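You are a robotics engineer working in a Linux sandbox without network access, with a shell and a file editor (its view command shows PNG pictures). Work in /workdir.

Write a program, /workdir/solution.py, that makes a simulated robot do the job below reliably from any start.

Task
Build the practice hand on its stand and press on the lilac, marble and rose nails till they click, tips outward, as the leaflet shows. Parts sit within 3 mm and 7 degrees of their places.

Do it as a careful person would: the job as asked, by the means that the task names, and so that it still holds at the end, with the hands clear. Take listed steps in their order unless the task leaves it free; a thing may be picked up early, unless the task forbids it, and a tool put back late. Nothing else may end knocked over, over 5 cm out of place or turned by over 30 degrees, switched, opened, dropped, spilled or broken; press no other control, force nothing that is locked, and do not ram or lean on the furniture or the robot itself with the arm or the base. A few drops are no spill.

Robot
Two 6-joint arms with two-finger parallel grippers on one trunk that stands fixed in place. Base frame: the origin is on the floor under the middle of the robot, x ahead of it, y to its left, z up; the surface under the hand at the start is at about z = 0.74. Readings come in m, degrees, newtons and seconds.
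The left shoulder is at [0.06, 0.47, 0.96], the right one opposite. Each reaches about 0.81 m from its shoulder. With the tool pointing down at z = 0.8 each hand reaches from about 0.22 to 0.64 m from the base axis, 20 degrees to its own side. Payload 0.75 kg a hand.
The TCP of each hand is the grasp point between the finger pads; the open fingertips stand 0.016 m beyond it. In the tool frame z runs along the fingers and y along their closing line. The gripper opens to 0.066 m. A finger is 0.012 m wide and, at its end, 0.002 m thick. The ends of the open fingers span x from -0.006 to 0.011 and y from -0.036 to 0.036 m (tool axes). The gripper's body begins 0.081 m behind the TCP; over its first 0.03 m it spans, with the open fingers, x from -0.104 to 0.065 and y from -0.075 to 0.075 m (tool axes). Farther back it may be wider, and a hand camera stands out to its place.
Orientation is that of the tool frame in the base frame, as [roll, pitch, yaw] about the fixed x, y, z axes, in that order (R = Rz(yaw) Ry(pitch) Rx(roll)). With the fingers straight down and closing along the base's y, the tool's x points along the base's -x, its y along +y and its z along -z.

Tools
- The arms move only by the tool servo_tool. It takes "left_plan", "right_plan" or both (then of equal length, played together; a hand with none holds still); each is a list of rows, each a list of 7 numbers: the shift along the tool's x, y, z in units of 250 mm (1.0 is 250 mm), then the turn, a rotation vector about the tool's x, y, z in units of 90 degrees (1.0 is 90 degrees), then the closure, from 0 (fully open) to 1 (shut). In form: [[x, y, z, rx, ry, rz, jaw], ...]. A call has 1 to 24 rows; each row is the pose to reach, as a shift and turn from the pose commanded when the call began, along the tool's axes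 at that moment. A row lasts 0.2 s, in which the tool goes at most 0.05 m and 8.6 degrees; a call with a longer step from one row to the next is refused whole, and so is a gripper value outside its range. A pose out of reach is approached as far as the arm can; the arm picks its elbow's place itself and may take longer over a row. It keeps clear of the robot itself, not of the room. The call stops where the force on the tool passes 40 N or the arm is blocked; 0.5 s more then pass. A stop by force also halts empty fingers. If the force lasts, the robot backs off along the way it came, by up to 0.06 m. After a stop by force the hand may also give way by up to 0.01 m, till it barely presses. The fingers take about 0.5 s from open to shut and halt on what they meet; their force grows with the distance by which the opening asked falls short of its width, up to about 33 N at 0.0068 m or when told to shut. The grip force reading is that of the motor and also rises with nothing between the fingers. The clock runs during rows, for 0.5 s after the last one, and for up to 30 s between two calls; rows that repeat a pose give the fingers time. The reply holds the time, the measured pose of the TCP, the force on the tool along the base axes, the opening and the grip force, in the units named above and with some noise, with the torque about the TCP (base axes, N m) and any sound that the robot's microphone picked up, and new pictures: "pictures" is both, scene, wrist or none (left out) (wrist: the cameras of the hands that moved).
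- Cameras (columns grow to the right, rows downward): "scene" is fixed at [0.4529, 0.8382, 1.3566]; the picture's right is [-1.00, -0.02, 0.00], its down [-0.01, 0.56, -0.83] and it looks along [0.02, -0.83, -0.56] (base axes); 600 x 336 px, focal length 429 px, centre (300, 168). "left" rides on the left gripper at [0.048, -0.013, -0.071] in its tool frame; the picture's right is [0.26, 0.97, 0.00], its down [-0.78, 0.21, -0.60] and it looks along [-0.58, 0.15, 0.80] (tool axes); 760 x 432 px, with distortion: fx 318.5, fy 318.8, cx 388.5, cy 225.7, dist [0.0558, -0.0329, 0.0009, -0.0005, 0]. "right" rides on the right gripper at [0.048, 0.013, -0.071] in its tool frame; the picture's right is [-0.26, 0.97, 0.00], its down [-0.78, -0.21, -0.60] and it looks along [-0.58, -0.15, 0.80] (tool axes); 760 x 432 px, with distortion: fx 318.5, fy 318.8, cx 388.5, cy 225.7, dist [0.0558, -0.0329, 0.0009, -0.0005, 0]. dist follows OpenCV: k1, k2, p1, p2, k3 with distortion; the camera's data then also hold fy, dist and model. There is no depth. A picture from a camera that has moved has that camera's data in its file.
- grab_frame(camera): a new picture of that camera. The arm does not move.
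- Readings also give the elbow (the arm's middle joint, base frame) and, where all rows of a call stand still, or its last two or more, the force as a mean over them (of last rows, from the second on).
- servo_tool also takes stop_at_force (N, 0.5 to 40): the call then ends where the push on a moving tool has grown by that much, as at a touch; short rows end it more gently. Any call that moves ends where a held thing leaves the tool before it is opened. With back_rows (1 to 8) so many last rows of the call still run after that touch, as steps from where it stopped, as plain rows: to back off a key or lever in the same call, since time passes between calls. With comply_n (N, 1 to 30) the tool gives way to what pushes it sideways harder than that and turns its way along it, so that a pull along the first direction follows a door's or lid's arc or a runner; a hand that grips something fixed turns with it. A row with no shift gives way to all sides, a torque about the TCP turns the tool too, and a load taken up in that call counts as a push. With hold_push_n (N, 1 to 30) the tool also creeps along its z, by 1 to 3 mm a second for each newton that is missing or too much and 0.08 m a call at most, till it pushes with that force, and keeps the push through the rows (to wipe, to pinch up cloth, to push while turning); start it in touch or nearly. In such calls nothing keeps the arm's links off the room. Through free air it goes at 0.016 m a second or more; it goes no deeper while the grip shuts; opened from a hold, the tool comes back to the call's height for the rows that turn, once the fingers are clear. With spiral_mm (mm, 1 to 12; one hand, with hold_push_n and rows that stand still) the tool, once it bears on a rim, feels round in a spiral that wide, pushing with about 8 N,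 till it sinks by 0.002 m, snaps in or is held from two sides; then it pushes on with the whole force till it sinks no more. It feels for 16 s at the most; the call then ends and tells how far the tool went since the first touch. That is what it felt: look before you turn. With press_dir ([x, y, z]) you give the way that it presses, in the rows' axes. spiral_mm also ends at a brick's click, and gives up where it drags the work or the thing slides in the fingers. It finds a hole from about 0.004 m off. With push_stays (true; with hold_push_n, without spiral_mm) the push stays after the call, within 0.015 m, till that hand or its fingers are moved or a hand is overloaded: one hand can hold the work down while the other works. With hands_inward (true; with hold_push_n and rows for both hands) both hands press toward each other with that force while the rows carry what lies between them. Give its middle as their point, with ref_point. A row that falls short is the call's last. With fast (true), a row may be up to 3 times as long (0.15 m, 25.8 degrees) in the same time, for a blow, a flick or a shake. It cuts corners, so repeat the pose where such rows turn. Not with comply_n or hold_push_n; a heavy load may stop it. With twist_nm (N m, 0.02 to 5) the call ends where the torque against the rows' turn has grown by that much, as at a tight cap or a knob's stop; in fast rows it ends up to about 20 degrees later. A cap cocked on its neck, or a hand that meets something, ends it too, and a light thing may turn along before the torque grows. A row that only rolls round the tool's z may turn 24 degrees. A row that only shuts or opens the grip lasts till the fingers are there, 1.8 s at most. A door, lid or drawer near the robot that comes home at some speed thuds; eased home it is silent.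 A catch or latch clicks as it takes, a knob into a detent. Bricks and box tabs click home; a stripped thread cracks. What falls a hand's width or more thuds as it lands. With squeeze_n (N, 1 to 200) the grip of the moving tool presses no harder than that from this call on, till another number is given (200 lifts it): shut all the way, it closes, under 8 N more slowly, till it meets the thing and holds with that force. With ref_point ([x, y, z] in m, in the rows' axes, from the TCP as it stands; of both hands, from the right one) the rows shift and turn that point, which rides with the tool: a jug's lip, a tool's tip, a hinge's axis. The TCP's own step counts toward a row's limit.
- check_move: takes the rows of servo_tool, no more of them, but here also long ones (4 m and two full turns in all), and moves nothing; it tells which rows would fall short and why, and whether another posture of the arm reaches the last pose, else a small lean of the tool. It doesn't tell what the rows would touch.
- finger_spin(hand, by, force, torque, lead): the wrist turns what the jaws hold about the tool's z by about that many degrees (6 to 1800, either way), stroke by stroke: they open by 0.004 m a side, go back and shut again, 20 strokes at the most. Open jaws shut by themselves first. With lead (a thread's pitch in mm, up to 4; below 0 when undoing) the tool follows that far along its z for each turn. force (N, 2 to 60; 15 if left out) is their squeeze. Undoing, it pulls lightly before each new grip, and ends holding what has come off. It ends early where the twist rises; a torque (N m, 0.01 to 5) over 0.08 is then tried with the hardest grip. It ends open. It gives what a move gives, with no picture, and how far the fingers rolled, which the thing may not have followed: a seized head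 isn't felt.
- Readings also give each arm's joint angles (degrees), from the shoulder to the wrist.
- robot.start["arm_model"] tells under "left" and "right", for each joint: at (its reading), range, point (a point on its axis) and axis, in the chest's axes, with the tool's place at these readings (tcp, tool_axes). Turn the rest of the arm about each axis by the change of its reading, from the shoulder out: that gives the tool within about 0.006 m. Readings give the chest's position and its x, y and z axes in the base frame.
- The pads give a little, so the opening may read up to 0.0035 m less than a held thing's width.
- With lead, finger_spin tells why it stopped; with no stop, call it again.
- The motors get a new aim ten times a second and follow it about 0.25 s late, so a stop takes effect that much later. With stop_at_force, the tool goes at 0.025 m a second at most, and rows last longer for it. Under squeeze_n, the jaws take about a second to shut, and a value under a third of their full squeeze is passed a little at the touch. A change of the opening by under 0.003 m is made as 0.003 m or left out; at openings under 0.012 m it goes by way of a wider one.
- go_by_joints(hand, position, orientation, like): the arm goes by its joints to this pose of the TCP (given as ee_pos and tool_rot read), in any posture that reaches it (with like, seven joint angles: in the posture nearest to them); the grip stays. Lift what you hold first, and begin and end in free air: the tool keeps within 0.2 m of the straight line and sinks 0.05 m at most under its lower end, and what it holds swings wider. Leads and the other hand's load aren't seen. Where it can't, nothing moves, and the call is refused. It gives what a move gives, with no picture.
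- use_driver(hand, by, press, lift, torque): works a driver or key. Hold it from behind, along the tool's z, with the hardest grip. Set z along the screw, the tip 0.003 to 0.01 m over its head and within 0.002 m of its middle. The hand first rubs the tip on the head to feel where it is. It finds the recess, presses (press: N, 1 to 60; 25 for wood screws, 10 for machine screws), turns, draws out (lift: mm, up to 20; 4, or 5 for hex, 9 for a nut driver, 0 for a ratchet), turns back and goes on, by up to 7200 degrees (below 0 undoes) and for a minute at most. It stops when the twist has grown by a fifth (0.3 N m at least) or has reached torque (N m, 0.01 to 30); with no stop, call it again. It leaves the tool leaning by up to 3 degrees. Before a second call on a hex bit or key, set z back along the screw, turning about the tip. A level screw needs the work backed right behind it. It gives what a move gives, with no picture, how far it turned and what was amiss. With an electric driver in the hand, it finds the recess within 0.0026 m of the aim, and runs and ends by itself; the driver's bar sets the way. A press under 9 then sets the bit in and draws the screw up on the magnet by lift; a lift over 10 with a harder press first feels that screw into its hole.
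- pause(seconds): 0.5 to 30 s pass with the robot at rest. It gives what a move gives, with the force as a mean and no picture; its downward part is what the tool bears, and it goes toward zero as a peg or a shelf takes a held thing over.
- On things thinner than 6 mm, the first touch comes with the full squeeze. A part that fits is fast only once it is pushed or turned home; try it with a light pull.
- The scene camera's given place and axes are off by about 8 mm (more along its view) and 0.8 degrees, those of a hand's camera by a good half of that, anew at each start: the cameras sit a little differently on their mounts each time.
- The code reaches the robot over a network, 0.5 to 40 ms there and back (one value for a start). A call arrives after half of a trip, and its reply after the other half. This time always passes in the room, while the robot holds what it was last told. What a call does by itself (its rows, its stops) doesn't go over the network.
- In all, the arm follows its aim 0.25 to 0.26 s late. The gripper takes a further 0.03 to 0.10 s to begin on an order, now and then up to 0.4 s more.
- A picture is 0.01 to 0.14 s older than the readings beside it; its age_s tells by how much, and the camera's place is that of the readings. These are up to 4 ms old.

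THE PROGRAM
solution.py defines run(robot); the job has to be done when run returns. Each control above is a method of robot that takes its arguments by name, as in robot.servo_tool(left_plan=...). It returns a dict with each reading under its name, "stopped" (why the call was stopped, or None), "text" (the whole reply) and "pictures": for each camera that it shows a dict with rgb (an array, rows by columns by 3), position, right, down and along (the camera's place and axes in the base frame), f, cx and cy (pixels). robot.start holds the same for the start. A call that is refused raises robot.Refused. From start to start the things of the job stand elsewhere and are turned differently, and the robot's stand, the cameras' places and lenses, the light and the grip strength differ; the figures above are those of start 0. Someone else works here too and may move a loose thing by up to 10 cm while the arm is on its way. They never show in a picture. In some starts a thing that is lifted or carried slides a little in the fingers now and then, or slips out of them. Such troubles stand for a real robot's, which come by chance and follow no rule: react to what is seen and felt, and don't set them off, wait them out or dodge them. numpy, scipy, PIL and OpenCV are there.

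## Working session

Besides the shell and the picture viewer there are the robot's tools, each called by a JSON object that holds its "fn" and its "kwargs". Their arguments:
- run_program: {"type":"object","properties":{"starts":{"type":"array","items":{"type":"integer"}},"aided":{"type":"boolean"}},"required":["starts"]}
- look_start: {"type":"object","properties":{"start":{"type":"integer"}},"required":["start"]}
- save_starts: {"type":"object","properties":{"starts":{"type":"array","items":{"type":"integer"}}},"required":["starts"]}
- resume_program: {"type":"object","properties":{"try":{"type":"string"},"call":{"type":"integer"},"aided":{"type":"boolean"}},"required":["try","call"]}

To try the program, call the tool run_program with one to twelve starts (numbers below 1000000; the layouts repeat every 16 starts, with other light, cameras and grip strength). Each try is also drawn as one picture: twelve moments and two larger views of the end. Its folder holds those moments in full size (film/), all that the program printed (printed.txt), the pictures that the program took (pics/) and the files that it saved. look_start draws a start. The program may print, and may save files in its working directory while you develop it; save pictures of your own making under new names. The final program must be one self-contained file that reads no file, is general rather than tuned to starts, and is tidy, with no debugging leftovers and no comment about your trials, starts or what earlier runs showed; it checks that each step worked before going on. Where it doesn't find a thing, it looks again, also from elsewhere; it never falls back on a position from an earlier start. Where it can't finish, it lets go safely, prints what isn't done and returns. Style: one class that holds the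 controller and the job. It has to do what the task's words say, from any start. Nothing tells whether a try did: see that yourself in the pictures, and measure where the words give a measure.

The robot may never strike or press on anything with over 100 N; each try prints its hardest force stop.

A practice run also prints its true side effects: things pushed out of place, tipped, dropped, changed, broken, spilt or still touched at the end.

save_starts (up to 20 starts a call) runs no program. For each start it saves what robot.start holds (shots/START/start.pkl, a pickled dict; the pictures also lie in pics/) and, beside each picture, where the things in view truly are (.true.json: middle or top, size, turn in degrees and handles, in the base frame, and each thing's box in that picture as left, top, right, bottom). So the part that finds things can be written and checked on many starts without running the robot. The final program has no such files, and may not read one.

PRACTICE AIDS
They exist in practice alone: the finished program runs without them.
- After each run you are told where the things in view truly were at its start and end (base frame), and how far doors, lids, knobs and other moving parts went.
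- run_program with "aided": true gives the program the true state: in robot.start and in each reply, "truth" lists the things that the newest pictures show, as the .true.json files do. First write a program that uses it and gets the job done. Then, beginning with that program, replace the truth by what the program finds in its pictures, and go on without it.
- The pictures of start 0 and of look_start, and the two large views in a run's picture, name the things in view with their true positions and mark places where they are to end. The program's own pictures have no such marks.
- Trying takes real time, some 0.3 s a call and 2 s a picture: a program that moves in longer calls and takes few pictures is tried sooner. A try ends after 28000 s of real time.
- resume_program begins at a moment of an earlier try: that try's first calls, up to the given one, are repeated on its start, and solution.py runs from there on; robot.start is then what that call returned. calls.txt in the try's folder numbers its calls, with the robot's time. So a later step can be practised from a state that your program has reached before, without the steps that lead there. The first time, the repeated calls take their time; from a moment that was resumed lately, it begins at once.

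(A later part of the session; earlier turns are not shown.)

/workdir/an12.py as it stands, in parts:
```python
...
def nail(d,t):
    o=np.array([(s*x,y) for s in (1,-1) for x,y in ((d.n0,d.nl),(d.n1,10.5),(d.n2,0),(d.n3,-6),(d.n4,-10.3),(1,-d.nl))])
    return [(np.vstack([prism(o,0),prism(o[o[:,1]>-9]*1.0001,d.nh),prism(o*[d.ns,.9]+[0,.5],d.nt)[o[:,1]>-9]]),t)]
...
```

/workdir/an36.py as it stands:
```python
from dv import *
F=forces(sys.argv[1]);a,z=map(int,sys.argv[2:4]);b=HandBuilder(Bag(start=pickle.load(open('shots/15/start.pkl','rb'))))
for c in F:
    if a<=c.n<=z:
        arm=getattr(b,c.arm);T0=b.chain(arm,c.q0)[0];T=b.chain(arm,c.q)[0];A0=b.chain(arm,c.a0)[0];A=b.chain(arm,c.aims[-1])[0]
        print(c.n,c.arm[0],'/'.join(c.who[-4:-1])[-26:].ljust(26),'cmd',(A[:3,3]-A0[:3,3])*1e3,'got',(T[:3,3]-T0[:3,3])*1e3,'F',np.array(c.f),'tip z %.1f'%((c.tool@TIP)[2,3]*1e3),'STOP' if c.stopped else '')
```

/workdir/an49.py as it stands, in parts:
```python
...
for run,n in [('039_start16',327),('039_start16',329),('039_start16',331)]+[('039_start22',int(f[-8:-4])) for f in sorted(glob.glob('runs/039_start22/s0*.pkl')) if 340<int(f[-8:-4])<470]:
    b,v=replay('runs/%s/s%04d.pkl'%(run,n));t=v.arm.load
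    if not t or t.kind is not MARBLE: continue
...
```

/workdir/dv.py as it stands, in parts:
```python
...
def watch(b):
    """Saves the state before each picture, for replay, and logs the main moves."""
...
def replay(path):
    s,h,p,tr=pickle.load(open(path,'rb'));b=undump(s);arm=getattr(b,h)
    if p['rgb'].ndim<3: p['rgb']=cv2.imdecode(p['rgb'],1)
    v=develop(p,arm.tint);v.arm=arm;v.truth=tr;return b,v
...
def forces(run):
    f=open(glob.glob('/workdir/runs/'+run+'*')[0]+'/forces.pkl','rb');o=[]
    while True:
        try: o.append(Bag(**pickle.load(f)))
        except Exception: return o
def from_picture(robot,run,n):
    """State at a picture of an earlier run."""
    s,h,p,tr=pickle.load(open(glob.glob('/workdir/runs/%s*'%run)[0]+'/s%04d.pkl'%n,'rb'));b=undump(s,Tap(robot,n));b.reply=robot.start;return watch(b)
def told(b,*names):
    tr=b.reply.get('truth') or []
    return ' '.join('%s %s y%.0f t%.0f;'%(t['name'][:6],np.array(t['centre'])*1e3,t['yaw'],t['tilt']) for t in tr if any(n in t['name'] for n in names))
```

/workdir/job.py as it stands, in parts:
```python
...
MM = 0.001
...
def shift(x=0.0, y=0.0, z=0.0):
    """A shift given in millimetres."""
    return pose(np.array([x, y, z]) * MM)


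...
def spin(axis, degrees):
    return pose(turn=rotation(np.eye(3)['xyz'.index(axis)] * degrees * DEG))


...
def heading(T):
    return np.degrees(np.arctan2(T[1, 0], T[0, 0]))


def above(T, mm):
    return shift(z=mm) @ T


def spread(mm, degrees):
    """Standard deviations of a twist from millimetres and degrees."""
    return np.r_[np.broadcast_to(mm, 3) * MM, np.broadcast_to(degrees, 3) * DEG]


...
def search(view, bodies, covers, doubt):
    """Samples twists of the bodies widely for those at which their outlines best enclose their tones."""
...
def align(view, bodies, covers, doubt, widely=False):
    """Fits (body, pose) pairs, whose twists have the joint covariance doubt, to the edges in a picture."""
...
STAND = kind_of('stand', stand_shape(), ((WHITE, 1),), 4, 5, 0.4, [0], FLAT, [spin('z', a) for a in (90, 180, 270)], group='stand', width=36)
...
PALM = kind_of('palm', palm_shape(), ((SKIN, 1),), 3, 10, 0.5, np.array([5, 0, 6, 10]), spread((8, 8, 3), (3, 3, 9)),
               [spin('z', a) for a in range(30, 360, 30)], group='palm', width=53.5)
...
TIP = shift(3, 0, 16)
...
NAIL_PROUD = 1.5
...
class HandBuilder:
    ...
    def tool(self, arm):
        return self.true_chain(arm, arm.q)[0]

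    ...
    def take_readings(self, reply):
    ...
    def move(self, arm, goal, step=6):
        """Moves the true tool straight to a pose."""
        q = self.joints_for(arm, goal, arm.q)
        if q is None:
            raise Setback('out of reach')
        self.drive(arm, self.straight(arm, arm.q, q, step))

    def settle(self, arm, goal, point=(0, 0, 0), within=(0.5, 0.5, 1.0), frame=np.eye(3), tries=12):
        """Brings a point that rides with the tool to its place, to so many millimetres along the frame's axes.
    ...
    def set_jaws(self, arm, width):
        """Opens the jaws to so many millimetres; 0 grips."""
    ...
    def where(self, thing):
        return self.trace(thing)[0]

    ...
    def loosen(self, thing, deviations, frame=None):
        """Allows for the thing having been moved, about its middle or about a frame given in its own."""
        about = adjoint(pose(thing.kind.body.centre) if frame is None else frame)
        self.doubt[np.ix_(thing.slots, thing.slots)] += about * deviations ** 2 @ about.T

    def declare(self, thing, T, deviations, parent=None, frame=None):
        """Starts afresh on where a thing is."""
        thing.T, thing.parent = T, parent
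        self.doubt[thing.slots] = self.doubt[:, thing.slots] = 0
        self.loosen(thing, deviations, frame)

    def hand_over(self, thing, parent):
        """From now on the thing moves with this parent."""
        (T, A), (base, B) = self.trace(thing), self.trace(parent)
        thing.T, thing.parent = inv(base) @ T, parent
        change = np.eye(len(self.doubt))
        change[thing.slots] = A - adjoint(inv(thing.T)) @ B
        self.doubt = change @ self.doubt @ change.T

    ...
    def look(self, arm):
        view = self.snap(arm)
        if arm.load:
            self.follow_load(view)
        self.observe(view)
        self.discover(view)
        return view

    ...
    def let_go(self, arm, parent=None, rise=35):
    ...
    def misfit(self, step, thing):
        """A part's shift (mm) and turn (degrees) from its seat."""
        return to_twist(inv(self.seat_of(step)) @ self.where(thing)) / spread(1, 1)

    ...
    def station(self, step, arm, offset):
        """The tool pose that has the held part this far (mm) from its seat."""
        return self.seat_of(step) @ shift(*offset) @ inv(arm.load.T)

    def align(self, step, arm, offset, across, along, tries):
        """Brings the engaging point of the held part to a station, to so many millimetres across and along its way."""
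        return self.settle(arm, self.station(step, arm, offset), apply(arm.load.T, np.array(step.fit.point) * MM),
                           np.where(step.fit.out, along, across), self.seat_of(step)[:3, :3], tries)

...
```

```bash
cd /workdir && python3 - <<'E'
from dv import *
for run,ns,f in (('041_start59',(359,361,368),'long'),('041_start57',(369,371,377),'long'),('041_start53',(356,358,367),'long'),('041_start58',(436,438,444),'medium')):
    for n in ns:
        fs=glob.glob('runs/%s/s%04d.pkl'%(run,n))
        if not fs: print(run,n,'none');continue
        b,v=replay(fs[0]);b.reply=dict(truth=v.truth);print(run[-2:],n,told(b,f,'marble'))
E
python3 an36.py 041_start58 436 444
```

```text
59 359 long p [393.  41. 775.] y-88 t0; marble [344.  38. 799.] y-88 t0; marble [ 371. -260.  760.] y-90 t0;
59 361 long p [393.  41. 775.] y-88 t0; marble [346.  39. 787.] y-88 t0; marble [ 371. -260.  760.] y-90 t0;
59 368 long p [393.  40. 775.] y-86 t0; marble [357.  64. 748.] y59 t28; marble [ 371. -260.  760.] y-90 t0;
57 369 long p [385.  22. 775.] y-77 t0; marble [337.  13. 800.] y-77 t2; marble [ 371. -260.  760.] y-90 t0;
57 371 long p [385.  22. 775.] y-77 t0; marble [340.  10. 784.] y-77 t2; marble [ 371. -260.  760.] y-90 t0;
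57 377 long p [385.  23. 775.] y-77 t0; marble [339.  13. 782.] y-87 t0; marble [ 371. -260.  760.] y-90 t0;
53 356 long p [402.  44. 775.] y-79 t0; marble [354.  33. 799.] y-79 t1; marble [ 322. -210.  760.] y-90 t0;
53 358 long p [401.  42. 775.] y-78 t0; marble [355.  33. 784.] y-79 t1; marble [ 322. -210.  760.] y-90 t0;
53 367 long p [402.  43. 775.] y-78 t0; marble [351.  93. 742.] y88 t174; marble [ 322. -210.  760.] y-90 t0;
041_start58 436 none
041_start58 438 none
58 444 medium [385.  40. 775.] y-68 t0; medium [378.  97. 775.] y-98 t0; marble [326.  61. 780.] y-82 t0; marble [302.  62. 742.] y-163 t0;
436 l lay_on/present/travel      cmd [  5.4 135.9  33.9] got [  6.6 132.9  36.9] F [ 2.6 -3.  -1.9] tip z 797.3 
437 l present/watch/look         cmd [0. 0. 0.] got [ 0.  -0.   0.1] F [ 1.2 -3.2 -2.2] tip z 797.4 
438 l lay_on/present/move        cmd [  0.2   0.9 -10.2] got [-0.   1.1 -8. ] F [-0.2  0.  -0.9] tip z 789.1 
439 l present/watch/look         cmd [0. 0. 0.] got [ 0.  -0.1  0.1] F [ 0.5  0.2 -0.4] tip z 789.2 
440 l lay_on/align/settle        cmd [ 1.  -0.1 -7.2] got [ 1.2  0.1 -6.8] F [-1.7  3.1 -1.2] tip z 782.4 
441 l install/lay_on/let_go      cmd [0. 0. 0.] got [-0.6 -0.3 -0.1] F [ 0.8 -2.  -0.6] tip z 782.2 
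442 l let_go/rise/move           cmd [-0.2  0.2 14.9] got [ 1.7 -1.1 15.7] F [ 0.6  1.1 -0.6] tip z 798.1 
443 l install/lay_on/let_go      cmd [0. 0. 0.] got [-0.1 -0.3  0. ] F [-0.2 -1.1 -0.2] tip z 798.1 
444 l <lambda>/install/look      cmd [0. 0. 0.] got [0. 0. 0.] F [ 1.  -2.  -0.7] tip z 798.1 
```

```bash
cd /workdir && cat > solution.py <<'E'
import sys; sys.path.insert(0,'/workdir')
from dv import *
def run(robot):
    b=from_picture(robot,'041_start59',361);b.robot.n=364
    F=[c for c in forces('041_start59') if c.n==364][0];arm=b.right;b.take_readings(robot.start);arm.aim=F.aims[-1]
    st=b.now=b.steps['middle nail'];nail=arm.load;hold=inv(nail.T);out=open('cyc.txt','w');finger=st.on.thing
    def tr():
        T=b.reply['truth'];t=min([t for t in T if 'marble' in t['name']],key=lambda t:abs(t['centre'][1]-.04));f=[t for t in T if 'long' in t['name']][0]
        return '%s y%.0f t%.0f ft%.1f f%.0f'%(spin('z',-f['yaw'])[:3,:3]@(np.array(t['centre'])-f['centre'])*1e3,t['yaw']-f['yaw'],t['tilt'],np.mean(t['foot_top_z'])*1e3,f['yaw'])
    for x,y,z in [(0,0,4)]*5+[(0,0,5)]*4+[(0,0,6.5)]*3+[(1,0,4),(-1,0,4),(0,1,4),(0,-1.2,4),(1.6,0,4),(-1.6,0,4),(0,-2,4),(0,1.6,4),(2.2,0,4),(-2.2,0,4)]:
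        b.move(arm,b.station(st,arm,(0,-1,8)))
        for k in range(5):
            b.loosen(finger, spread((0.1, 0.3, 0.1), (0.1, 0.2, 1)), shift(y=8));b.watch(arm,0.2);e=b.misfit(st,nail)
            if k and norm(e[:2]-(x,y))<.8 and abs(e[2]-z)<1: break
            b.align(st,arm,(x,y,z),0.5,0.8,10)
        t0=tr()
        b.let_go(arm,st.on.thing,15)
        flat = shift(*nail.T[:2, 3] / MM, st.seat[2, 3] / MM + NAIL_PROUD) @ spin('z', heading(nail.T))
        b.declare(nail, flat, spread((1, 1, 0.3), (1, 1, 3)), nail.parent)
        b.look(arm);print(x,y,z,k,e[[0,1,2,5]],t0,'->',tr(),b.misfit(st,nail)[[0,1,2,5]],'%.2f'%nail.hit,file=out,flush=True)
        if not nail.seen: break
        b.set_jaws(arm,28);g=b.where(nail)@shift(z=.6)@hold
        b.move(arm,above(g,4),5);b.settle(arm,above(g,3),TIP[:3,3],(.6,.6,1),tries=6);b.settle(arm,g,TIP[:3,3],(1,1,.6),tries=6);b.set_jaws(arm,0)
        b.hand_over(nail,arm);arm.load=nail;b.loosen(nail,spread((0.7,2,0.7),(4,1.5,4)),inv(nail.T)@TIP)
E
```

```text
(no output)
```

{"fn": "resume_program", "kwargs": {"try": "041_start59", "call": 364, "aided": true}}

```text
start 59: the program ran to its end; ended at 1272 s after 378 calls; force stops 0; side effects: none; picture: runs/050_start59/film.png
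truly, at the start (base frame, m): hand stand middle [0.519, 0.012, 0.759], turned -95.0 degrees; purple cradle bar middle [0.327, 0.221, 0.756], turned 72.0 degrees; practice palm middle [0.487, 0.257, 0.758], turned 125.0 degrees; long practice finger middle [0.583, -0.231, 0.748], turned -30.0 degrees; practice thumb middle [0.473, -0.125, 0.755], turned -72.0 degrees; medium practice finger middle [0.487, -0.22, 0.754], turned -90.0 degrees; short practice finger middle [0.495, -0.26, 0.754], turned -90.0 degrees; medium practice finger middle [0.461, -0.34, 0.751], turned -125.0 degrees; marble nail middle [0.372, -0.14, 0.76], turned -90.0 degrees; lilac nail middle [0.372, -0.18, 0.76], turned -90.0 degrees; rose nail middle [0.372, -0.22, 0.76], turned -90.0 degrees; marble nail middle [0.372, -0.26, 0.76], turned -90.0 degrees; lilac nail middle [0.372, -0.3, 0.76], turned -90.0 degrees; finger board middle [0.445, -0.22, 0.749], turned -90.0 degrees; palm board middle [0.413, 0.238, 0.743], turned -81.0 degrees; leaflet middle [0.768, 0.011, 0.873], turned -97.0 degrees
truly, at the end (base frame, m): hand stand middle [0.463, 0.04, 0.759], turned -95.0 degrees; purple cradle bar middle [0.398, 0.055, 0.76], turned -95.0 degrees; practice palm middle [0.491, 0.042, 0.776], turned -94.0 degrees; long practice finger middle [0.39, 0.041, 0.775], turned -88.0 degrees; practice thumb middle [0.456, -0.012, 0.775], turned -43.0 degrees; medium practice finger middle [0.403, 0.014, 0.775], turned -75.0 degrees; short practice finger middle [0.416, 0.092, 0.775], turned -116.0 degrees; medium practice finger middle [0.4, 0.069, 0.775], turned -102.0 degrees; marble nail middle [0.334, 0.09, 0.742], turned -162.0 degrees; lilac nail middle [0.371, -0.18, 0.76], turned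 -90.0 degrees; rose nail middle [0.371, -0.22, 0.76], turned -90.0 degrees; marble nail middle [0.371, -0.26, 0.76], turned -90.0 degrees; lilac nail middle [0.371, -0.3, 0.76], turned -90.0 degrees; palm board middle [0.413, 0.238, 0.743], turned -81.0 degrees; finger board middle [0.445, -0.22, 0.749], turned -90.0 degrees; leaflet middle [0.768, 0.011, 0.873], turned -97.0 degrees
```

```bash
cd /workdir && cat $(ls -d runs/*_start59 | tail -1)/cyc.txt
```

```text
0 0 4 2 [-0.6  0.   4.3 -0.5] [ -0.2 -46.1   9. ] y0 t1 ft783.5 f-86 -> [ -0.3 -47.1   7. ] y-2 t0 ft781.5 f-86 [-0.  -0.1  1.5 -1.7] 0.72
0 0 4 1 [-0.2 -0.5  3.6  0.3] [ -1.1 -47.1   9. ] y2 t1 ft783.5 f-85 -> [ -1.1 -47.1   7. ] y2 t0 ft781.5 f-85 [-0.1 -0.3  1.6  1.9] 0.75
0 0 4 2 [ 0.   0.2  3.1 -0.6] [ -0.2 -46.1   8. ] y-1 t1 ft782.5 f-86 -> [  0.7 -47.2   7. ] y4 t0 ft781.5 f-86 [ 0.  -0.2  1.5  3.1] 0.81
0 0 4 2 [-0.  -0.2  4.6  0.6] [ -1.  -46.1  10. ] y1 t2 ft785.0 f-85 -> [ -1.1 -47.1   7. ] y2 t0 ft781.5 f-85 [-0.2 -0.3  1.5  1.7] 0.86
0 0 4 1 [0.2 0.2 5.  0.2] [ -0.  -46.2  10. ] y1 t2 ft785.0 f-85 -> [ -0.1 -47.2   7. ] y1 t0 ft781.5 f-85 [ 0.3 -0.2  1.5  1. ] 0.80
0 0 5 2 [-0.1  0.1  5.4 -0.2] [ -0.1 -47.2  11. ] y1 t0 ft785.5 f-85 -> [ -0.1 -47.2   7. ] y1 t0 ft781.5 f-85 [-0.2  0.1  1.5  0.8] 0.83
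0 0 5 1 [-0.7  0.3  5.8  0.3] [ -0.  -46.2  10. ] y1 t1 ft785.0 f-85 -> [ -0.5 -47.    7. ] y3 t0 ft781.5 f-87 [-3.2  1.2  1.6  0.8] 0.70
0 0 5 2 [ 0.4 -0.6  6.   0.2] [  0.3 -48.   11. ] y1 t1 ft786.5 f-88 -> [  0.4 -46.    7. ] y2 t0 ft781.5 f-88 [0.2 0.4 1.6 2. ] 0.80
0 0 5 4 [-0.5  3.1  0.2 -0.6] [  0.4 -47.   13. ] y3 t4 ft788.5 f-88 -> [  0.4 -47.    7. ] y3 t0 ft781.5 f-88 [-0.2 -1.1  1.4  1.7] 0.84
0 0 6.5 4 [-0.   0.3  7.9  0.5] [ -0.4 -46.   12. ] y0 t1 ft787.5 f-87 -> [ -0.5 -47.    7. ] y0 t0 ft781.5 f-87 [ 0.2 -0.4  1.5 -0.6] 0.74
0 0 6.5 1 [ 0.3  0.   6.8 -1.4] [  0.6 -46.1  12. ] y-1 t0 ft787.0 f-87 -> [ -0.5 -47.    7. ] y-1 t0 ft781.5 f-87 [ 0.1 -0.3  1.5 -1.1] 0.71
0 0 6.5 1 [ 0.3  0.7  6.7 -0.5] [  0.8 -46.2  12. ] y1 t1 ft786.5 f-86 -> [ -0.3 -47.1   7. ] y0 t0 ft781.5 f-86 [ 0.1 -0.2  1.5  0. ] 0.71
1 0 4 2 [ 0.7 -0.5  4.6  0.6] [  0.5 -47.1  10. ] y1 t1 ft784.5 f-87 -> [ -0.5 -47.    7. ] y1 t0 ft781.5 f-87 [-0.1 -0.3  1.5  0.6] 0.82
-1 0 4 1 [-0.8 -0.1  4.8 -0.8] [ -0.4 -46.   10. ] y0 t0 ft785.0 f-87 -> [  0.6 -46.1   7. ] y0 t0 ft781.5 f-87 [ 0.5 -0.1  1.5 -0.1] 0.82
0 1 4 2 [ 0.2  0.9  3.1 -0.7] [ -0.3 -47.1   8. ] y0 t2 ft783.0 f-86 -> [ -0.3 -47.1   7. ] y0 t0 ft781.5 f-86 [0.2 1.1 1.5 0.1] 0.73
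0 -1.2 4 1 [ 0.2 -0.7  3.1  0.5] [  0.6 -46.1   8. ] y2 t1 ft782.5 f-87 -> [  0.6 -46.1   7. ] y2 t0 ft781.5 f-87 [ 0.2 -0.4  1.5  0.7] 0.73
1.6 0 4 1 [ 1.  -0.1  4.5  0.3] [  1.1 -45.3   9. ] y1 t1 ft784.5 f-85 -> [ -0.  -46.2   7. ] y-1 t0 ft781.5 f-85 [ 0.5  1.3  1.6 -1. ] 0.67
-1.6 0 4 4 [-1.5  0.4  4.3 -0.4] [ -1.3 -47.    9. ] y1 t1 ft784.5 f-86 -> [-50.9 -54.3 -33. ] y-74 t0 ft742.5 f-88 [-1.5  0.4  1.5 -0.4] 0.00
```

```bash
cd /workdir && for s in 51 58 53; do grep -B4 -A1 "left the tool" runs/041_start$s/log.txt | cut -c1-150 | grep -v "^--"; echo; done; python3 - <<'E'
from dv import *
for s in (51,58,53):
    F=forces('041_start%d'%s)
    for i,c in enumerate(F):
        if c.stopped: print(s,c.n,c.stopped[:70],c.who[-5:-1],(F[i-1].tool@TIP)[:3,3]*1e3,(c.tool@TIP)[:3,3]*1e3)
E
```

```text
  34  151s   look l stan:0.88/0.4 crad:0.74/0.6 palm:0.71/0.2 
  40  157s   width 23.099999999999998 [-0.8  0.   0.3  0.   0.3 -0. ]
  40  157s present
  42  161s   look l stan:0.88/0.2 palm:0.64/0.3 crad:0.74/0.4 
  43  167s    >> stopped in row 19 (left hand): the held thing left the tool; the commanded pose is now the measured one
  43  167s   !! in present the cradle bar slipped out

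  69  253s   look l palm:0.85/0.8 
  76  259s   width 55.1 [-0.1 -0.2 -1.5  1.1 -0.1 -0.1]
  76  259s present
  78  263s   look l palm:0.88/0.3 
  79  267s    >> stopped in row 16 (left hand): the held thing left the tool; the commanded pose is now the measured one
  79  267s   !! in present the palm slipped out
 465 1249s   press l [-0.7  2.4  1.8] [-4.6  4.7  9.9]
 467 1251s   width 11.9 [-0.2  2.1 -1.7  0.8 -0.   0. ]
 467 1251s present
 470 1257s   look l crad:0.71/0.2 medi:0.03/0.4 marb:0.76/0.6 
 471 1260s    >> stopped in row 5 (left hand): the held thing left the tool; the commanded pose is now the measured one
 471 1260s   !! in present the marble nail slipped out

 632 1837s   !! in present the ring finger is not where it was
 632 1837s recover
 633 1840s set_aside
 633 1841s put_down [345.4 107.9 741.9]
 635 1849s    >> stopped in row 4 (left hand): the held thing left the tool; the commanded pose is now the measured one
 635 1849s   !! in put_down the marble nail slipped out

51 43 stopped in row 19 (left hand): the held thing left the tool; the comma ['install', 'slide_in', 'present', 'travel'] [292.7 206.5 764.8] [351.6 130.3 781.8]
58 79 stopped in row 16 (left hand): the held thing left the tool; the comma ['install', 'slide_in', 'present', 'travel'] [463.2 298.3 768.2] [523.7  88.9 807. ]
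58 471 stopped in row 5 (left hand): the held thing left the tool; the comman ['install', 'lay_on', 'present', 'travel'] [300.   65.4 753.3] [301.5  65.8 784.2]
53 635 stopped in row 4 (left hand): the held thing left the tool; the comman ['recover', 'set_aside', 'put_down', 'settle'] [345.6 105.5 760.4] [344.3 109.3 743.6]
```

```bash
cd /workdir && cat > an53.py <<'E'
from dv import *
# palm insertions: estimate against truth at each look
for d in sorted(glob.glob('runs/'+sys.argv[1]+'*')):
    L=open(d+'/log.txt').read().splitlines();step=None;o=[]
    for i,l in enumerate(L):
        m=re.search(r'== (.*) failures',l)
        if m: step=m.group(1)
        if step!='palm': continue
        if 'aligned' in l: o.append('A'+l.split('off')[1][:16]+']')
        if '!!' in l: o.append('!!')
        if ' look ' in l and 'off' in l:
            b,v=replay(d+'/s%04d.pkl'%int(l[:4]));e=np.array(l.split('off [')[1][:-1].split(),float);T={t['name']:t for t in v.truth}
            if e[2]>25 or 'practice palm' not in T or 'hand stand' not in T: continue
            p,s=T['practice palm'],T['hand stand'];r=spin('z',-s['yaw'])[:3,:3]@(np.array(p['centre'])-s['centre'])+STAND.body.centre-PALM.body.centre-b.steps['palm'].seat[:3,3]
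            o.append('%d e%s t%s/%d'%(int(l[:4]),e[[0,1,2,5]],r*1e3,p['yaw']-s['yaw']))
    print(d[-2:],'\n   '.join([re.sub(' +',' ',' '.join(o[k:k+4])) for k in range(0,min(len(o),12),4)]))
E
python3 an53.py 041
```

```text
48 !! !! 122 e[ 0.7 -0.4 19.1 -0.4] t[ 0.9 0.7 21. ]/0 A [ 0.1 1.8 17.2]
   A [ 0.2 -0.6 6.2] 133 e[ 0. -0.2 11.4 0. ] t[-0.1 0.8 13. ]/0 !! 162 e[ 0.1 0.6 19. 0. ] t[-0.1 0.8 20. ]/0
   A [ 0.1 -0.9 15.5] A [-0.1 -1.1 11.4] 172 e[ 0.7 0.2 12.1 -0.3] t[ 0.9 0.7 13. ]/0 !!
49 89 e[-0. -0.7 18.7 -0.3] t[ 0.6 -1.8 20. ]/0 A [-0.6 -0.4 15.7] A [-0.4 -0.4 8.3] 98 e[-0.2 -0.3 4.4 0. ] t[-0.5 -0.8 6. ]/0
   100 e[-0.1 -0.1 1.1 -0.2] t[-0.5 -0.8 2. ]/0 102 e[ 0. 0.1 1. -0.1] t[ 0.5 -0.8 2. ]/0 104 e[0. 0.1 0.6 0.2] t[ 0.5 -0.8 2. ]/0 107 e[-0.1 0.5 0.4 0.1] t[ 0.5 -0.8 1. ]/0
50 103 e[ 1.2 -0.7 19.6 -0. ] t[ 0.6 -1.8 21. ]/0 A [-0.1 0.3 17.3] A [-0.3 -0.5 9.5] 109 e[ 0.3 -0.1 5.7 -0. ] t[-0.5 -0.8 7. ]/0
   111 e[ 0.2 -0.1 0.3 -0. ] t[-0.5 -0.8 2. ]/0 114 e[ 0.2 -0.2 0.2 0. ] t[-0.5 -0.8 1. ]/0
51 98 e[ 1.3 -0.2 18.4 0.2] t[ 1.9 -0.5 18. ]/0 A [-0.1 0.4 16.5] A [-0.3 -0.3 10.9] 103 e[-0. 0.2 6.4 0.1] t[-0.1 -0.4 8. ]/0
   105 e[ 0. 0.3 -0.3 0. ] t[-0.1 -0.4 2. ]/0 108 e[-0. 0.3 -0.5 -0.5] t[-0.1 -0.4 1. ]/0
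52 
53 88 e[ 0.6 -1.7 20.1 0.4] t[ 0.7 -2.3 21. ]/0 A [-0.2 -0.4 16.6] A [ 0.1 -0.6 10.8] 99 e[ 0.3 0.3 5.5 -0.1] t[-0.1 -0.2 7. ]/0
   101 e[ 0.7 0.8 -0.8 0.2] t[-0.1 -0.2 2. ]/0 104 e[ 0.2 0. -0.5 -0.6] t[-0.1 -0.2 1. ]/0
55 81 e[ 0.2 -1.5 18.2 -0.1] t[ 0.1 -2.1 19. ]/-1 A [-0.2 -0.4 16.5] A [ 0.4 0. 12.8] 88 e[-0.2 -0.3 8.2 0.2] t[ 0.3 -0.1 9. ]/0
   90 e[ 0. -0.2 0.5 -0.4] t[ 0.3 -0.1 2. ]/-1 93 e[-0. -0.3 0.3 -0.5] t[ 0.3 -0.1 1. ]/-1
56 89 e[ 0.2 -0.8 17.5 0.1] t[-0.2 -1.4 18. ]/0 A [-0.2 -0.3 17.7] A [ 0.1 -0.6 10.4] 96 e[ 0.5 -0.1 6.6 0.1] t[-0.1 -0.4 8. ]/0
   98 e[0.8 0.6 0.5 0.3] t[-0.1 -0.4 2. ]/0 101 e[ 0.2 -0. -0.1 -0.4] t[-0.1 -0.4 1. ]/0
57 109 e[ 1. 1.6 18.9 0.1] t[-0.5 1.3 20. ]/0 A [-0.1 -0.1 17.4] A [ 0.3 -0.5 12.2] 113 e[ 1. -0. 11.9 -0.6] t[ 0.2 -0.8 13. ]/-1
   !! 123 e[-0.9 -0.8 15.5 0.1] t[-1.9 -1.5 17. ]/0 A [-0.1 -0.1 16.5] A [ 0.5 -0.3 11.3]
   132 e[ 0.6 -0.2 5.1 0.1] t[-0.8 -0.7 6. ]/0 134 e[ 0.8 -0. 0.6 -0.2] t[-0.8 -0.7 2. ]/0 137 e[ 0. -0.1 0.5 -0.4] t[-0.8 -0.7 1. ]/0
58 !! 83 e[-46.1 -0. -17. 8.1] t[-46.5 -3.7 3. ]/11 !! 100 e[-41.9 -3.8 13.2 9.4] t[-47.5 -3.7 16. ]/11
   104 e[-0.5 1.3 19.9 0.1] t[ 0.5 1.3 22. ]/1 A [ 0.3 1.9 15.4] A [-0.3 0.2 10. ] 116 e[-0.5 -0.2 6.7 -0. ] t[0.5 0.3 8. ]/0
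   118 e[-0.3 -0.1 0.6 -0.1] t[0.5 0.3 2. ]/0 121 e[-0. -0.2 0.5 0.2] t[ 0.5 -0.7 1. ]/0
59 103 e[-0.3 -0.7 20.2 -0.1] t[ 1.1 -0.9 22. ]/0 A [-0.5 0.4 17.5] A [ 0.2 0.3 11.7] 113 e[ 0.7 0.7 11.5 -0.2] t[ 2. 0.2 13. ]/0
   !! 124 e[ 0.2 0.3 17.9 -0. ] t[ 1. 0.1 20. ]/0 A [ 0.2 0.3 17.9] A [ 0.1 0.2 12. ]
   127 e[-0.5 -0. 3.5 -0.1] t[ 0.1 -1. 5. ]/0 129 e[-0.4 0.4 1.1 -0.2] t[1. 0.1 3. ]/0 131 e[-0.5 0.4 0.6 -0.2] t[1. 0.1 3. ]/0 134 e[-0.1 -0.2 0.1 0.1] t[0. 0. 1.]/0
60 108 e[ 0.8 0.4 18.2 0.1] t[ 0. 0.1 19. ]/-1 A [ 0.2 0.5 17.7] A [ 0.2 -0.5 12.1] 116 e[ 0.4 -0.5 5.9 -0.2] t[ 0.1 -0.9 7. ]/-1
   118 e[0.3 0. 1.9 0.6] t[-1. 0.1 3. ]/0 120 e[ 0.2 -0.3 1. 0.6] t[ 0.1 -0.9 2. ]/0 122 e[ 0.4 -0.4 0.8 0.2] t[ 0.1 -0.9 2. ]/0 125 e[-0.2 -0.2 0.4 0.2] t[ 0.1 -0.9 1. ]/0
```

```bash
cd /workdir && wc -l src/*.py && cat build.sh devrun.py ed.py && cat src/a_base.py src/b1_shapes.py
```

```text
   74 src/a_base.py
  130 src/b1_shapes.py
  242 src/b2_pictures.py
   36 src/b3_kinds.py
   71 src/b4_grips.py
   38 src/b5_steps.py
   45 src/c_head.py
  237 src/d_arm.py
  269 src/e_see.py
  221 src/f_plan.py
  178 src/g_handle.py
  337 src/h_job.py
    2 src/z_run.py
 1880 total
#!/bin/bash
cd /workdir; python3 - <<'P'
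import glob
parts=[open(f).read().rstrip('\n') for f in sorted(glob.glob('src/*.py'))]
out=parts[0]
for p in parts[1:]: out+=('\n\n' if p.startswith('    ') else '\n\n\n')+p
open('job.py','w').write(out+'\n')
P
import sys; sys.path.insert(0,'/workdir')
from dv import *
def run(robot):
    watch(HandBuilder(Tap(robot))).run()
import os;os.chdir('/workdir')
def sub(f,a,b):
    s=open('src/'+f).read();assert s.count(a)==1,(f,a,s.count(a));open('src/'+f,'w').write(s.replace(a,b))
def between(f,a,z,b):
    s=open('src/'+f).read();assert s.count(a)==1,(f,a,s.count(a));i=s.index(a);j=s.index(z,i+1) if z else len(s);open('src/'+f,'w').write(s[:i]+b+s[j:])
"""Builds the practice hand on its stand and presses the five nails on."""
from collections import Counter
from itertools import combinations, product
from operator import attrgetter
from types import SimpleNamespace as Bag

import cv2
import numpy as np
from numpy.linalg import inv, norm, solve
from scipy.spatial import ConvexHull
from scipy.spatial.distance import cdist
from scipy.spatial.transform import Rotation
from scipy.special import expit

MM = 0.001
DEG = np.pi / 180
TABLE = 0.74


# ---------------------------------------------------------------- poses

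def pose(place=(0, 0, 0), turn=None):
    T = np.eye(4)
    T[:3, 3] = place
    if turn is not None:
        T[:3, :3] = turn
    return T


def shift(x=0.0, y=0.0, z=0.0):
    """A shift given in millimetres."""
    return pose(np.array([x, y, z]) * MM)


def rotation(vector):
    return cv2.Rodrigues(np.array(vector, float))[0]


def spin(axis, degrees):
    return pose(turn=rotation(np.eye(3)['xyz'.index(axis)] * degrees * DEG))


def from_twist(v):
    return pose(v[:3], rotation(v[3:]))


def to_twist(T):
    return np.r_[T[:3, 3], Rotation.from_matrix(T[:3, :3]).as_rotvec()]


def adjoint(T):
    """Carries a twist from the frame T into the frame that T is given in."""
    R = T[:3, :3]
    return np.block([[R, np.cross(T[:3, 3], R.T).T], [np.zeros((3, 3)), R]])


def apply(T, points):
    return np.asarray(points) @ T[:3, :3].T + T[:3, 3]


def heading(T):
    return np.degrees(np.arctan2(T[1, 0], T[0, 0]))


def above(T, mm):
    return shift(z=mm) @ T


def spread(mm, degrees):
    """Standard deviations of a twist from millimetres and degrees."""
    return np.r_[np.broadcast_to(mm, 3) * MM, np.broadcast_to(degrees, 3) * DEG]


DOWN = spin('y', 180)
# ---------------------------------------------------------------- shapes (mm)

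SKIN, WHITE, BOARD, PURPLE, ROSE, PALE, WOOD, GREY, DARK, HIDDEN = range(10)


def shape(*solids):
    """A body made of convex solids, each given as (corner points, tone)."""
    planes, first, edges, normals, owner, corners = [], [], [], [], [], []
    for k, (points, _) in enumerate(solids):
        points = np.asarray(points, float)
        hull = ConvexHull(points)
        faces, face = np.unique(hull.equations.round(5), axis=0, return_inverse=True)
        face = face.ravel()
        for a, (triangle, others) in enumerate(zip(hull.simplices, hull.neighbors)):
            for j, b in enumerate(others):
                if a < b and face[a] != face[b]:
                    edges.append(points[np.delete(triangle, j)] * MM)
                    normals.append(faces[[face[a], face[b]], :3])
                    owner.append(k)
        first.append(sum(map(len, planes)))
        planes.append(faces * [1, 1, 1, MM])
        corners.append(points[hull.vertices] * MM)
    points = np.vstack(corners)
    centre = (points.min(0) + points.max(0)) / 2
    return Bag(planes=np.vstack(planes), first=np.array(first), edges=np.array(edges), normals=np.array(normals),
               owner=np.array(owner), corners=corners, middles=np.array([c.mean(0) for c in corners]),
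               tones=np.array([tone for _, tone in solids]), points=points, centre=centre,
               radius=norm(points - centre, axis=1).max())


def box(x, y, z):
    return np.array(list(product(x, y, z)), float)


def prism(outline, *heights):
    return np.array([(x, y, z) for x, y in outline for z in heights], float)


def peg(x, y, half_x, half_y, low, high, chamfer, depth=None):
    return np.vstack([box((-half_x, half_x), (-half_y, half_y), (low, high - (depth or chamfer))),
                      box((chamfer - half_x, half_x - chamfer), (chamfer - half_y, half_y - chamfer), (high,))]) + (x, y, 0)


def stand_shape():
    post = [(58 + 6.2 * np.cos(a), -6.5 + 6.2 * np.sin(a)) for a in np.arange(12) * np.pi / 6]
    return shape((peg(0, 0, 90, 100, 8.1, 10, 1.8), WHITE), (box((-90, 90), (-100, 100), (0, 8.1)), HIDDEN),
                 (peg(-10, 26.6, 23.9, 38.9, 10, 24, 1.8), WHITE), (prism(post, 10, 27), WHITE),
                 (peg(-10, 21, 7, 18, 24, 38, 2, 3.3), GREY), *[(peg(x, -70.2, 4, 4, 10, 17.8, 1.6, 2.4), GREY) for x in (-40, 20)])


def cradle_shape():
    def arc(radii, angles):
        return [(r * np.sin(a * DEG), 120 - r * np.cos(a * DEG)) for r in radii for a in angles]

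    joints = np.linspace(-29.45, 29.45, 9)
    return shape(*[(prism(arc((114.2, 137.7), joints[k:k + 2]), 0.9, 17.2), PURPLE) for k in range(8)],
                 *[(prism(arc((116, 136), (a - 0.7, a + 0.7)), 16, 20), PURPLE) for a in (-27.8, -14, 0, 14, 27.8)])


def palm_shape():
    rim = np.array([(-26.45, 65.85), (27.65, 65.33), (27.16, 48.7), (29.16, 35.3), (47.25, 9.5), (55, -8.7),
                    (40.06, -27.9), (41.95, -55.8), (22.3, -63.3), (0, -66.07), (-21.3, -63.3), (-41.6, -55.5),
                    (-43.36, -27.7), (-41.4, -0.6), (-35.7, 20.15), (-28.4, 35.4), (-26.2, 49.2)])
    pieces = [0, 1, 2, 16], [16, 2, 3, 15], [3, *range(6, 16)], [3, 4, 5, 6, 13]
    return shape(*[(np.vstack([prism(rim[k] * 0.88, 0), prism(rim[k], 4.2, 19.45), prism(rim[k] * 0.86, 24.1)]), SKIN)
                   for k in pieces])


def ring(y, half_width, bottom, top):
    """A cross-section between an ellipse and a rectangle."""
    angles = (np.arange(16) + 0.5) * np.pi / 8
    radius = 1.012 * (np.abs(np.cos(angles)) ** 2.8 + np.abs(np.sin(angles)) ** 2.8) ** (-1 / 2.8)
    return np.c_[half_width * radius * np.cos(angles), np.full(16, y), (top + bottom + (top - bottom) * radius * np.sin(angles)) / 2]


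def finger_shape(length, half_width, half_height):
    """A finger along -y from the shoulder of its peg, nail bed up."""
    widths = *(half_width + np.array([0.5, 0, 0.5, -0.2])), 7.55
    tops = *(half_height + np.array([0.2, -0.4, 0.37])), 7.9, 7.0
    body = [ring(y, width, 0.15 - half_height, top) for y, width, top in zip(np.linspace(0, 19.8 - length, 5), widths, tops)]
    bed = [ring(y - length, *section) for y, *section in ((21, 7.2, -7.8, 3.5), (9, 6.9, -7.1, 3.55), (3.5, 5.7, -4.4, 3.7), (0, 1.8, 1.1, 3.4))]
    return shape(*[(np.vstack(rings), SKIN) for rings in (body[:2], body[1:4], body[3:], bed)],
                 (peg(0, 0, 4.6, 4.6, 0, 17.5, 1.9, 2.9)[:, [0, 2, 1]], PALE))


def nail_shape(tone):
    """A nail with its tip at -y."""
    sections = (13.45, 3.9, 3.8), (12, 6.4, 4.5), (10, 7.25, 4.9), (1, 7.3, 5.3), (-6, 6.2, 4.5), (-10, 4.4, 3.6), (-13.45, 1.05, 1.8)
    arch = (1, 0), (0.98, 0.3), (0.85, 0.68), (0.45, 0.97)
    return shape(([(side * across * width, y, up * top) for y, width, top in sections for across, up in arch for side in (1, -1)], tone))


def jaw_shape(side, tone, margin):
    """A jaw with its inner face at y = 0."""
    blade = np.array([(8, 0, 16), (-1.9, 0, 16), (8, 1.75, 16), (-1.9, 1.75, 16),
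                      (19, 5.6, -42), (19.7, 26.8, -42), (-22.6, 5.6, -42), (-22.6, 13, -42)])
    blade += margin * np.array([(1, -1, 1), (-1, -1, 1), (1, 1, 1), (-1, 1, 1), (1, -1, 0), (1, 1, 0), (-1, -1, 0), (-1, 1, 0)])
    root = [(15.5 + 13 * np.cos(a * DEG), y, 13 * np.sin(a * DEG) - 51.3) for a in range(-40, 101, 20) for y in (4.5, 33)]
    root += [(-22, 4.5, -40), (-33, 5, -68), (-33, 33, -68)]
    return shape((blade * (1, side, 1), tone), (np.array(root) * (1, side, 1), HIDDEN))


JAWS = {side: jaw_shape(side, DARK, 0) for side in (1, -1)}
JAW_COVERS = {side: jaw_shape(side, HIDDEN, 0.6) for side in (1, -1)}


def cast(body, origin, rays):
    """Depth (in ray lengths) and tone of the first solid that each ray meets."""
    depth, tone = np.full(len(rays), np.inf), np.full(len(rays), -1)
    near = np.flatnonzero(norm(np.cross(rays, body.centre - origin), axis=1) < body.radius * norm(rays, axis=1))
    if len(near):
        slope = rays[near].astype(np.float32) @ body.planes[:, :3].T.astype(np.float32)
        slope[slope == 0] = 1e-12
        t = (-(body.planes[:, :3] @ origin + body.planes[:, 3])).astype(np.float32) / slope
        enter = np.maximum.reduceat(np.where(slope < 0, t, -np.inf), body.first, axis=1)
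        leave = np.minimum.reduceat(np.where(slope > 0, t, np.inf), body.first, axis=1)
        enter[(enter > leave) | (leave < 0)] = np.inf
        depth[near], tone[near] = enter.min(1), body.tones[enter.argmin(1)]
    return depth, tone


def first_met(scene, rays):
    """Depth and tone of what rays from the camera meet in a scene of (body, pose in the camera frame)."""
    depth, tone = np.full(len(rays), np.inf), np.full(len(rays), -1)
    for body, T in scene:
        back = inv(T)
        t, met = cast(body, back[:3, 3], rays @ back[:3, :3].T)
        tone = np.where(t < depth, met, tone)
        depth = np.minimum(t, depth)
    return depth, tone
```

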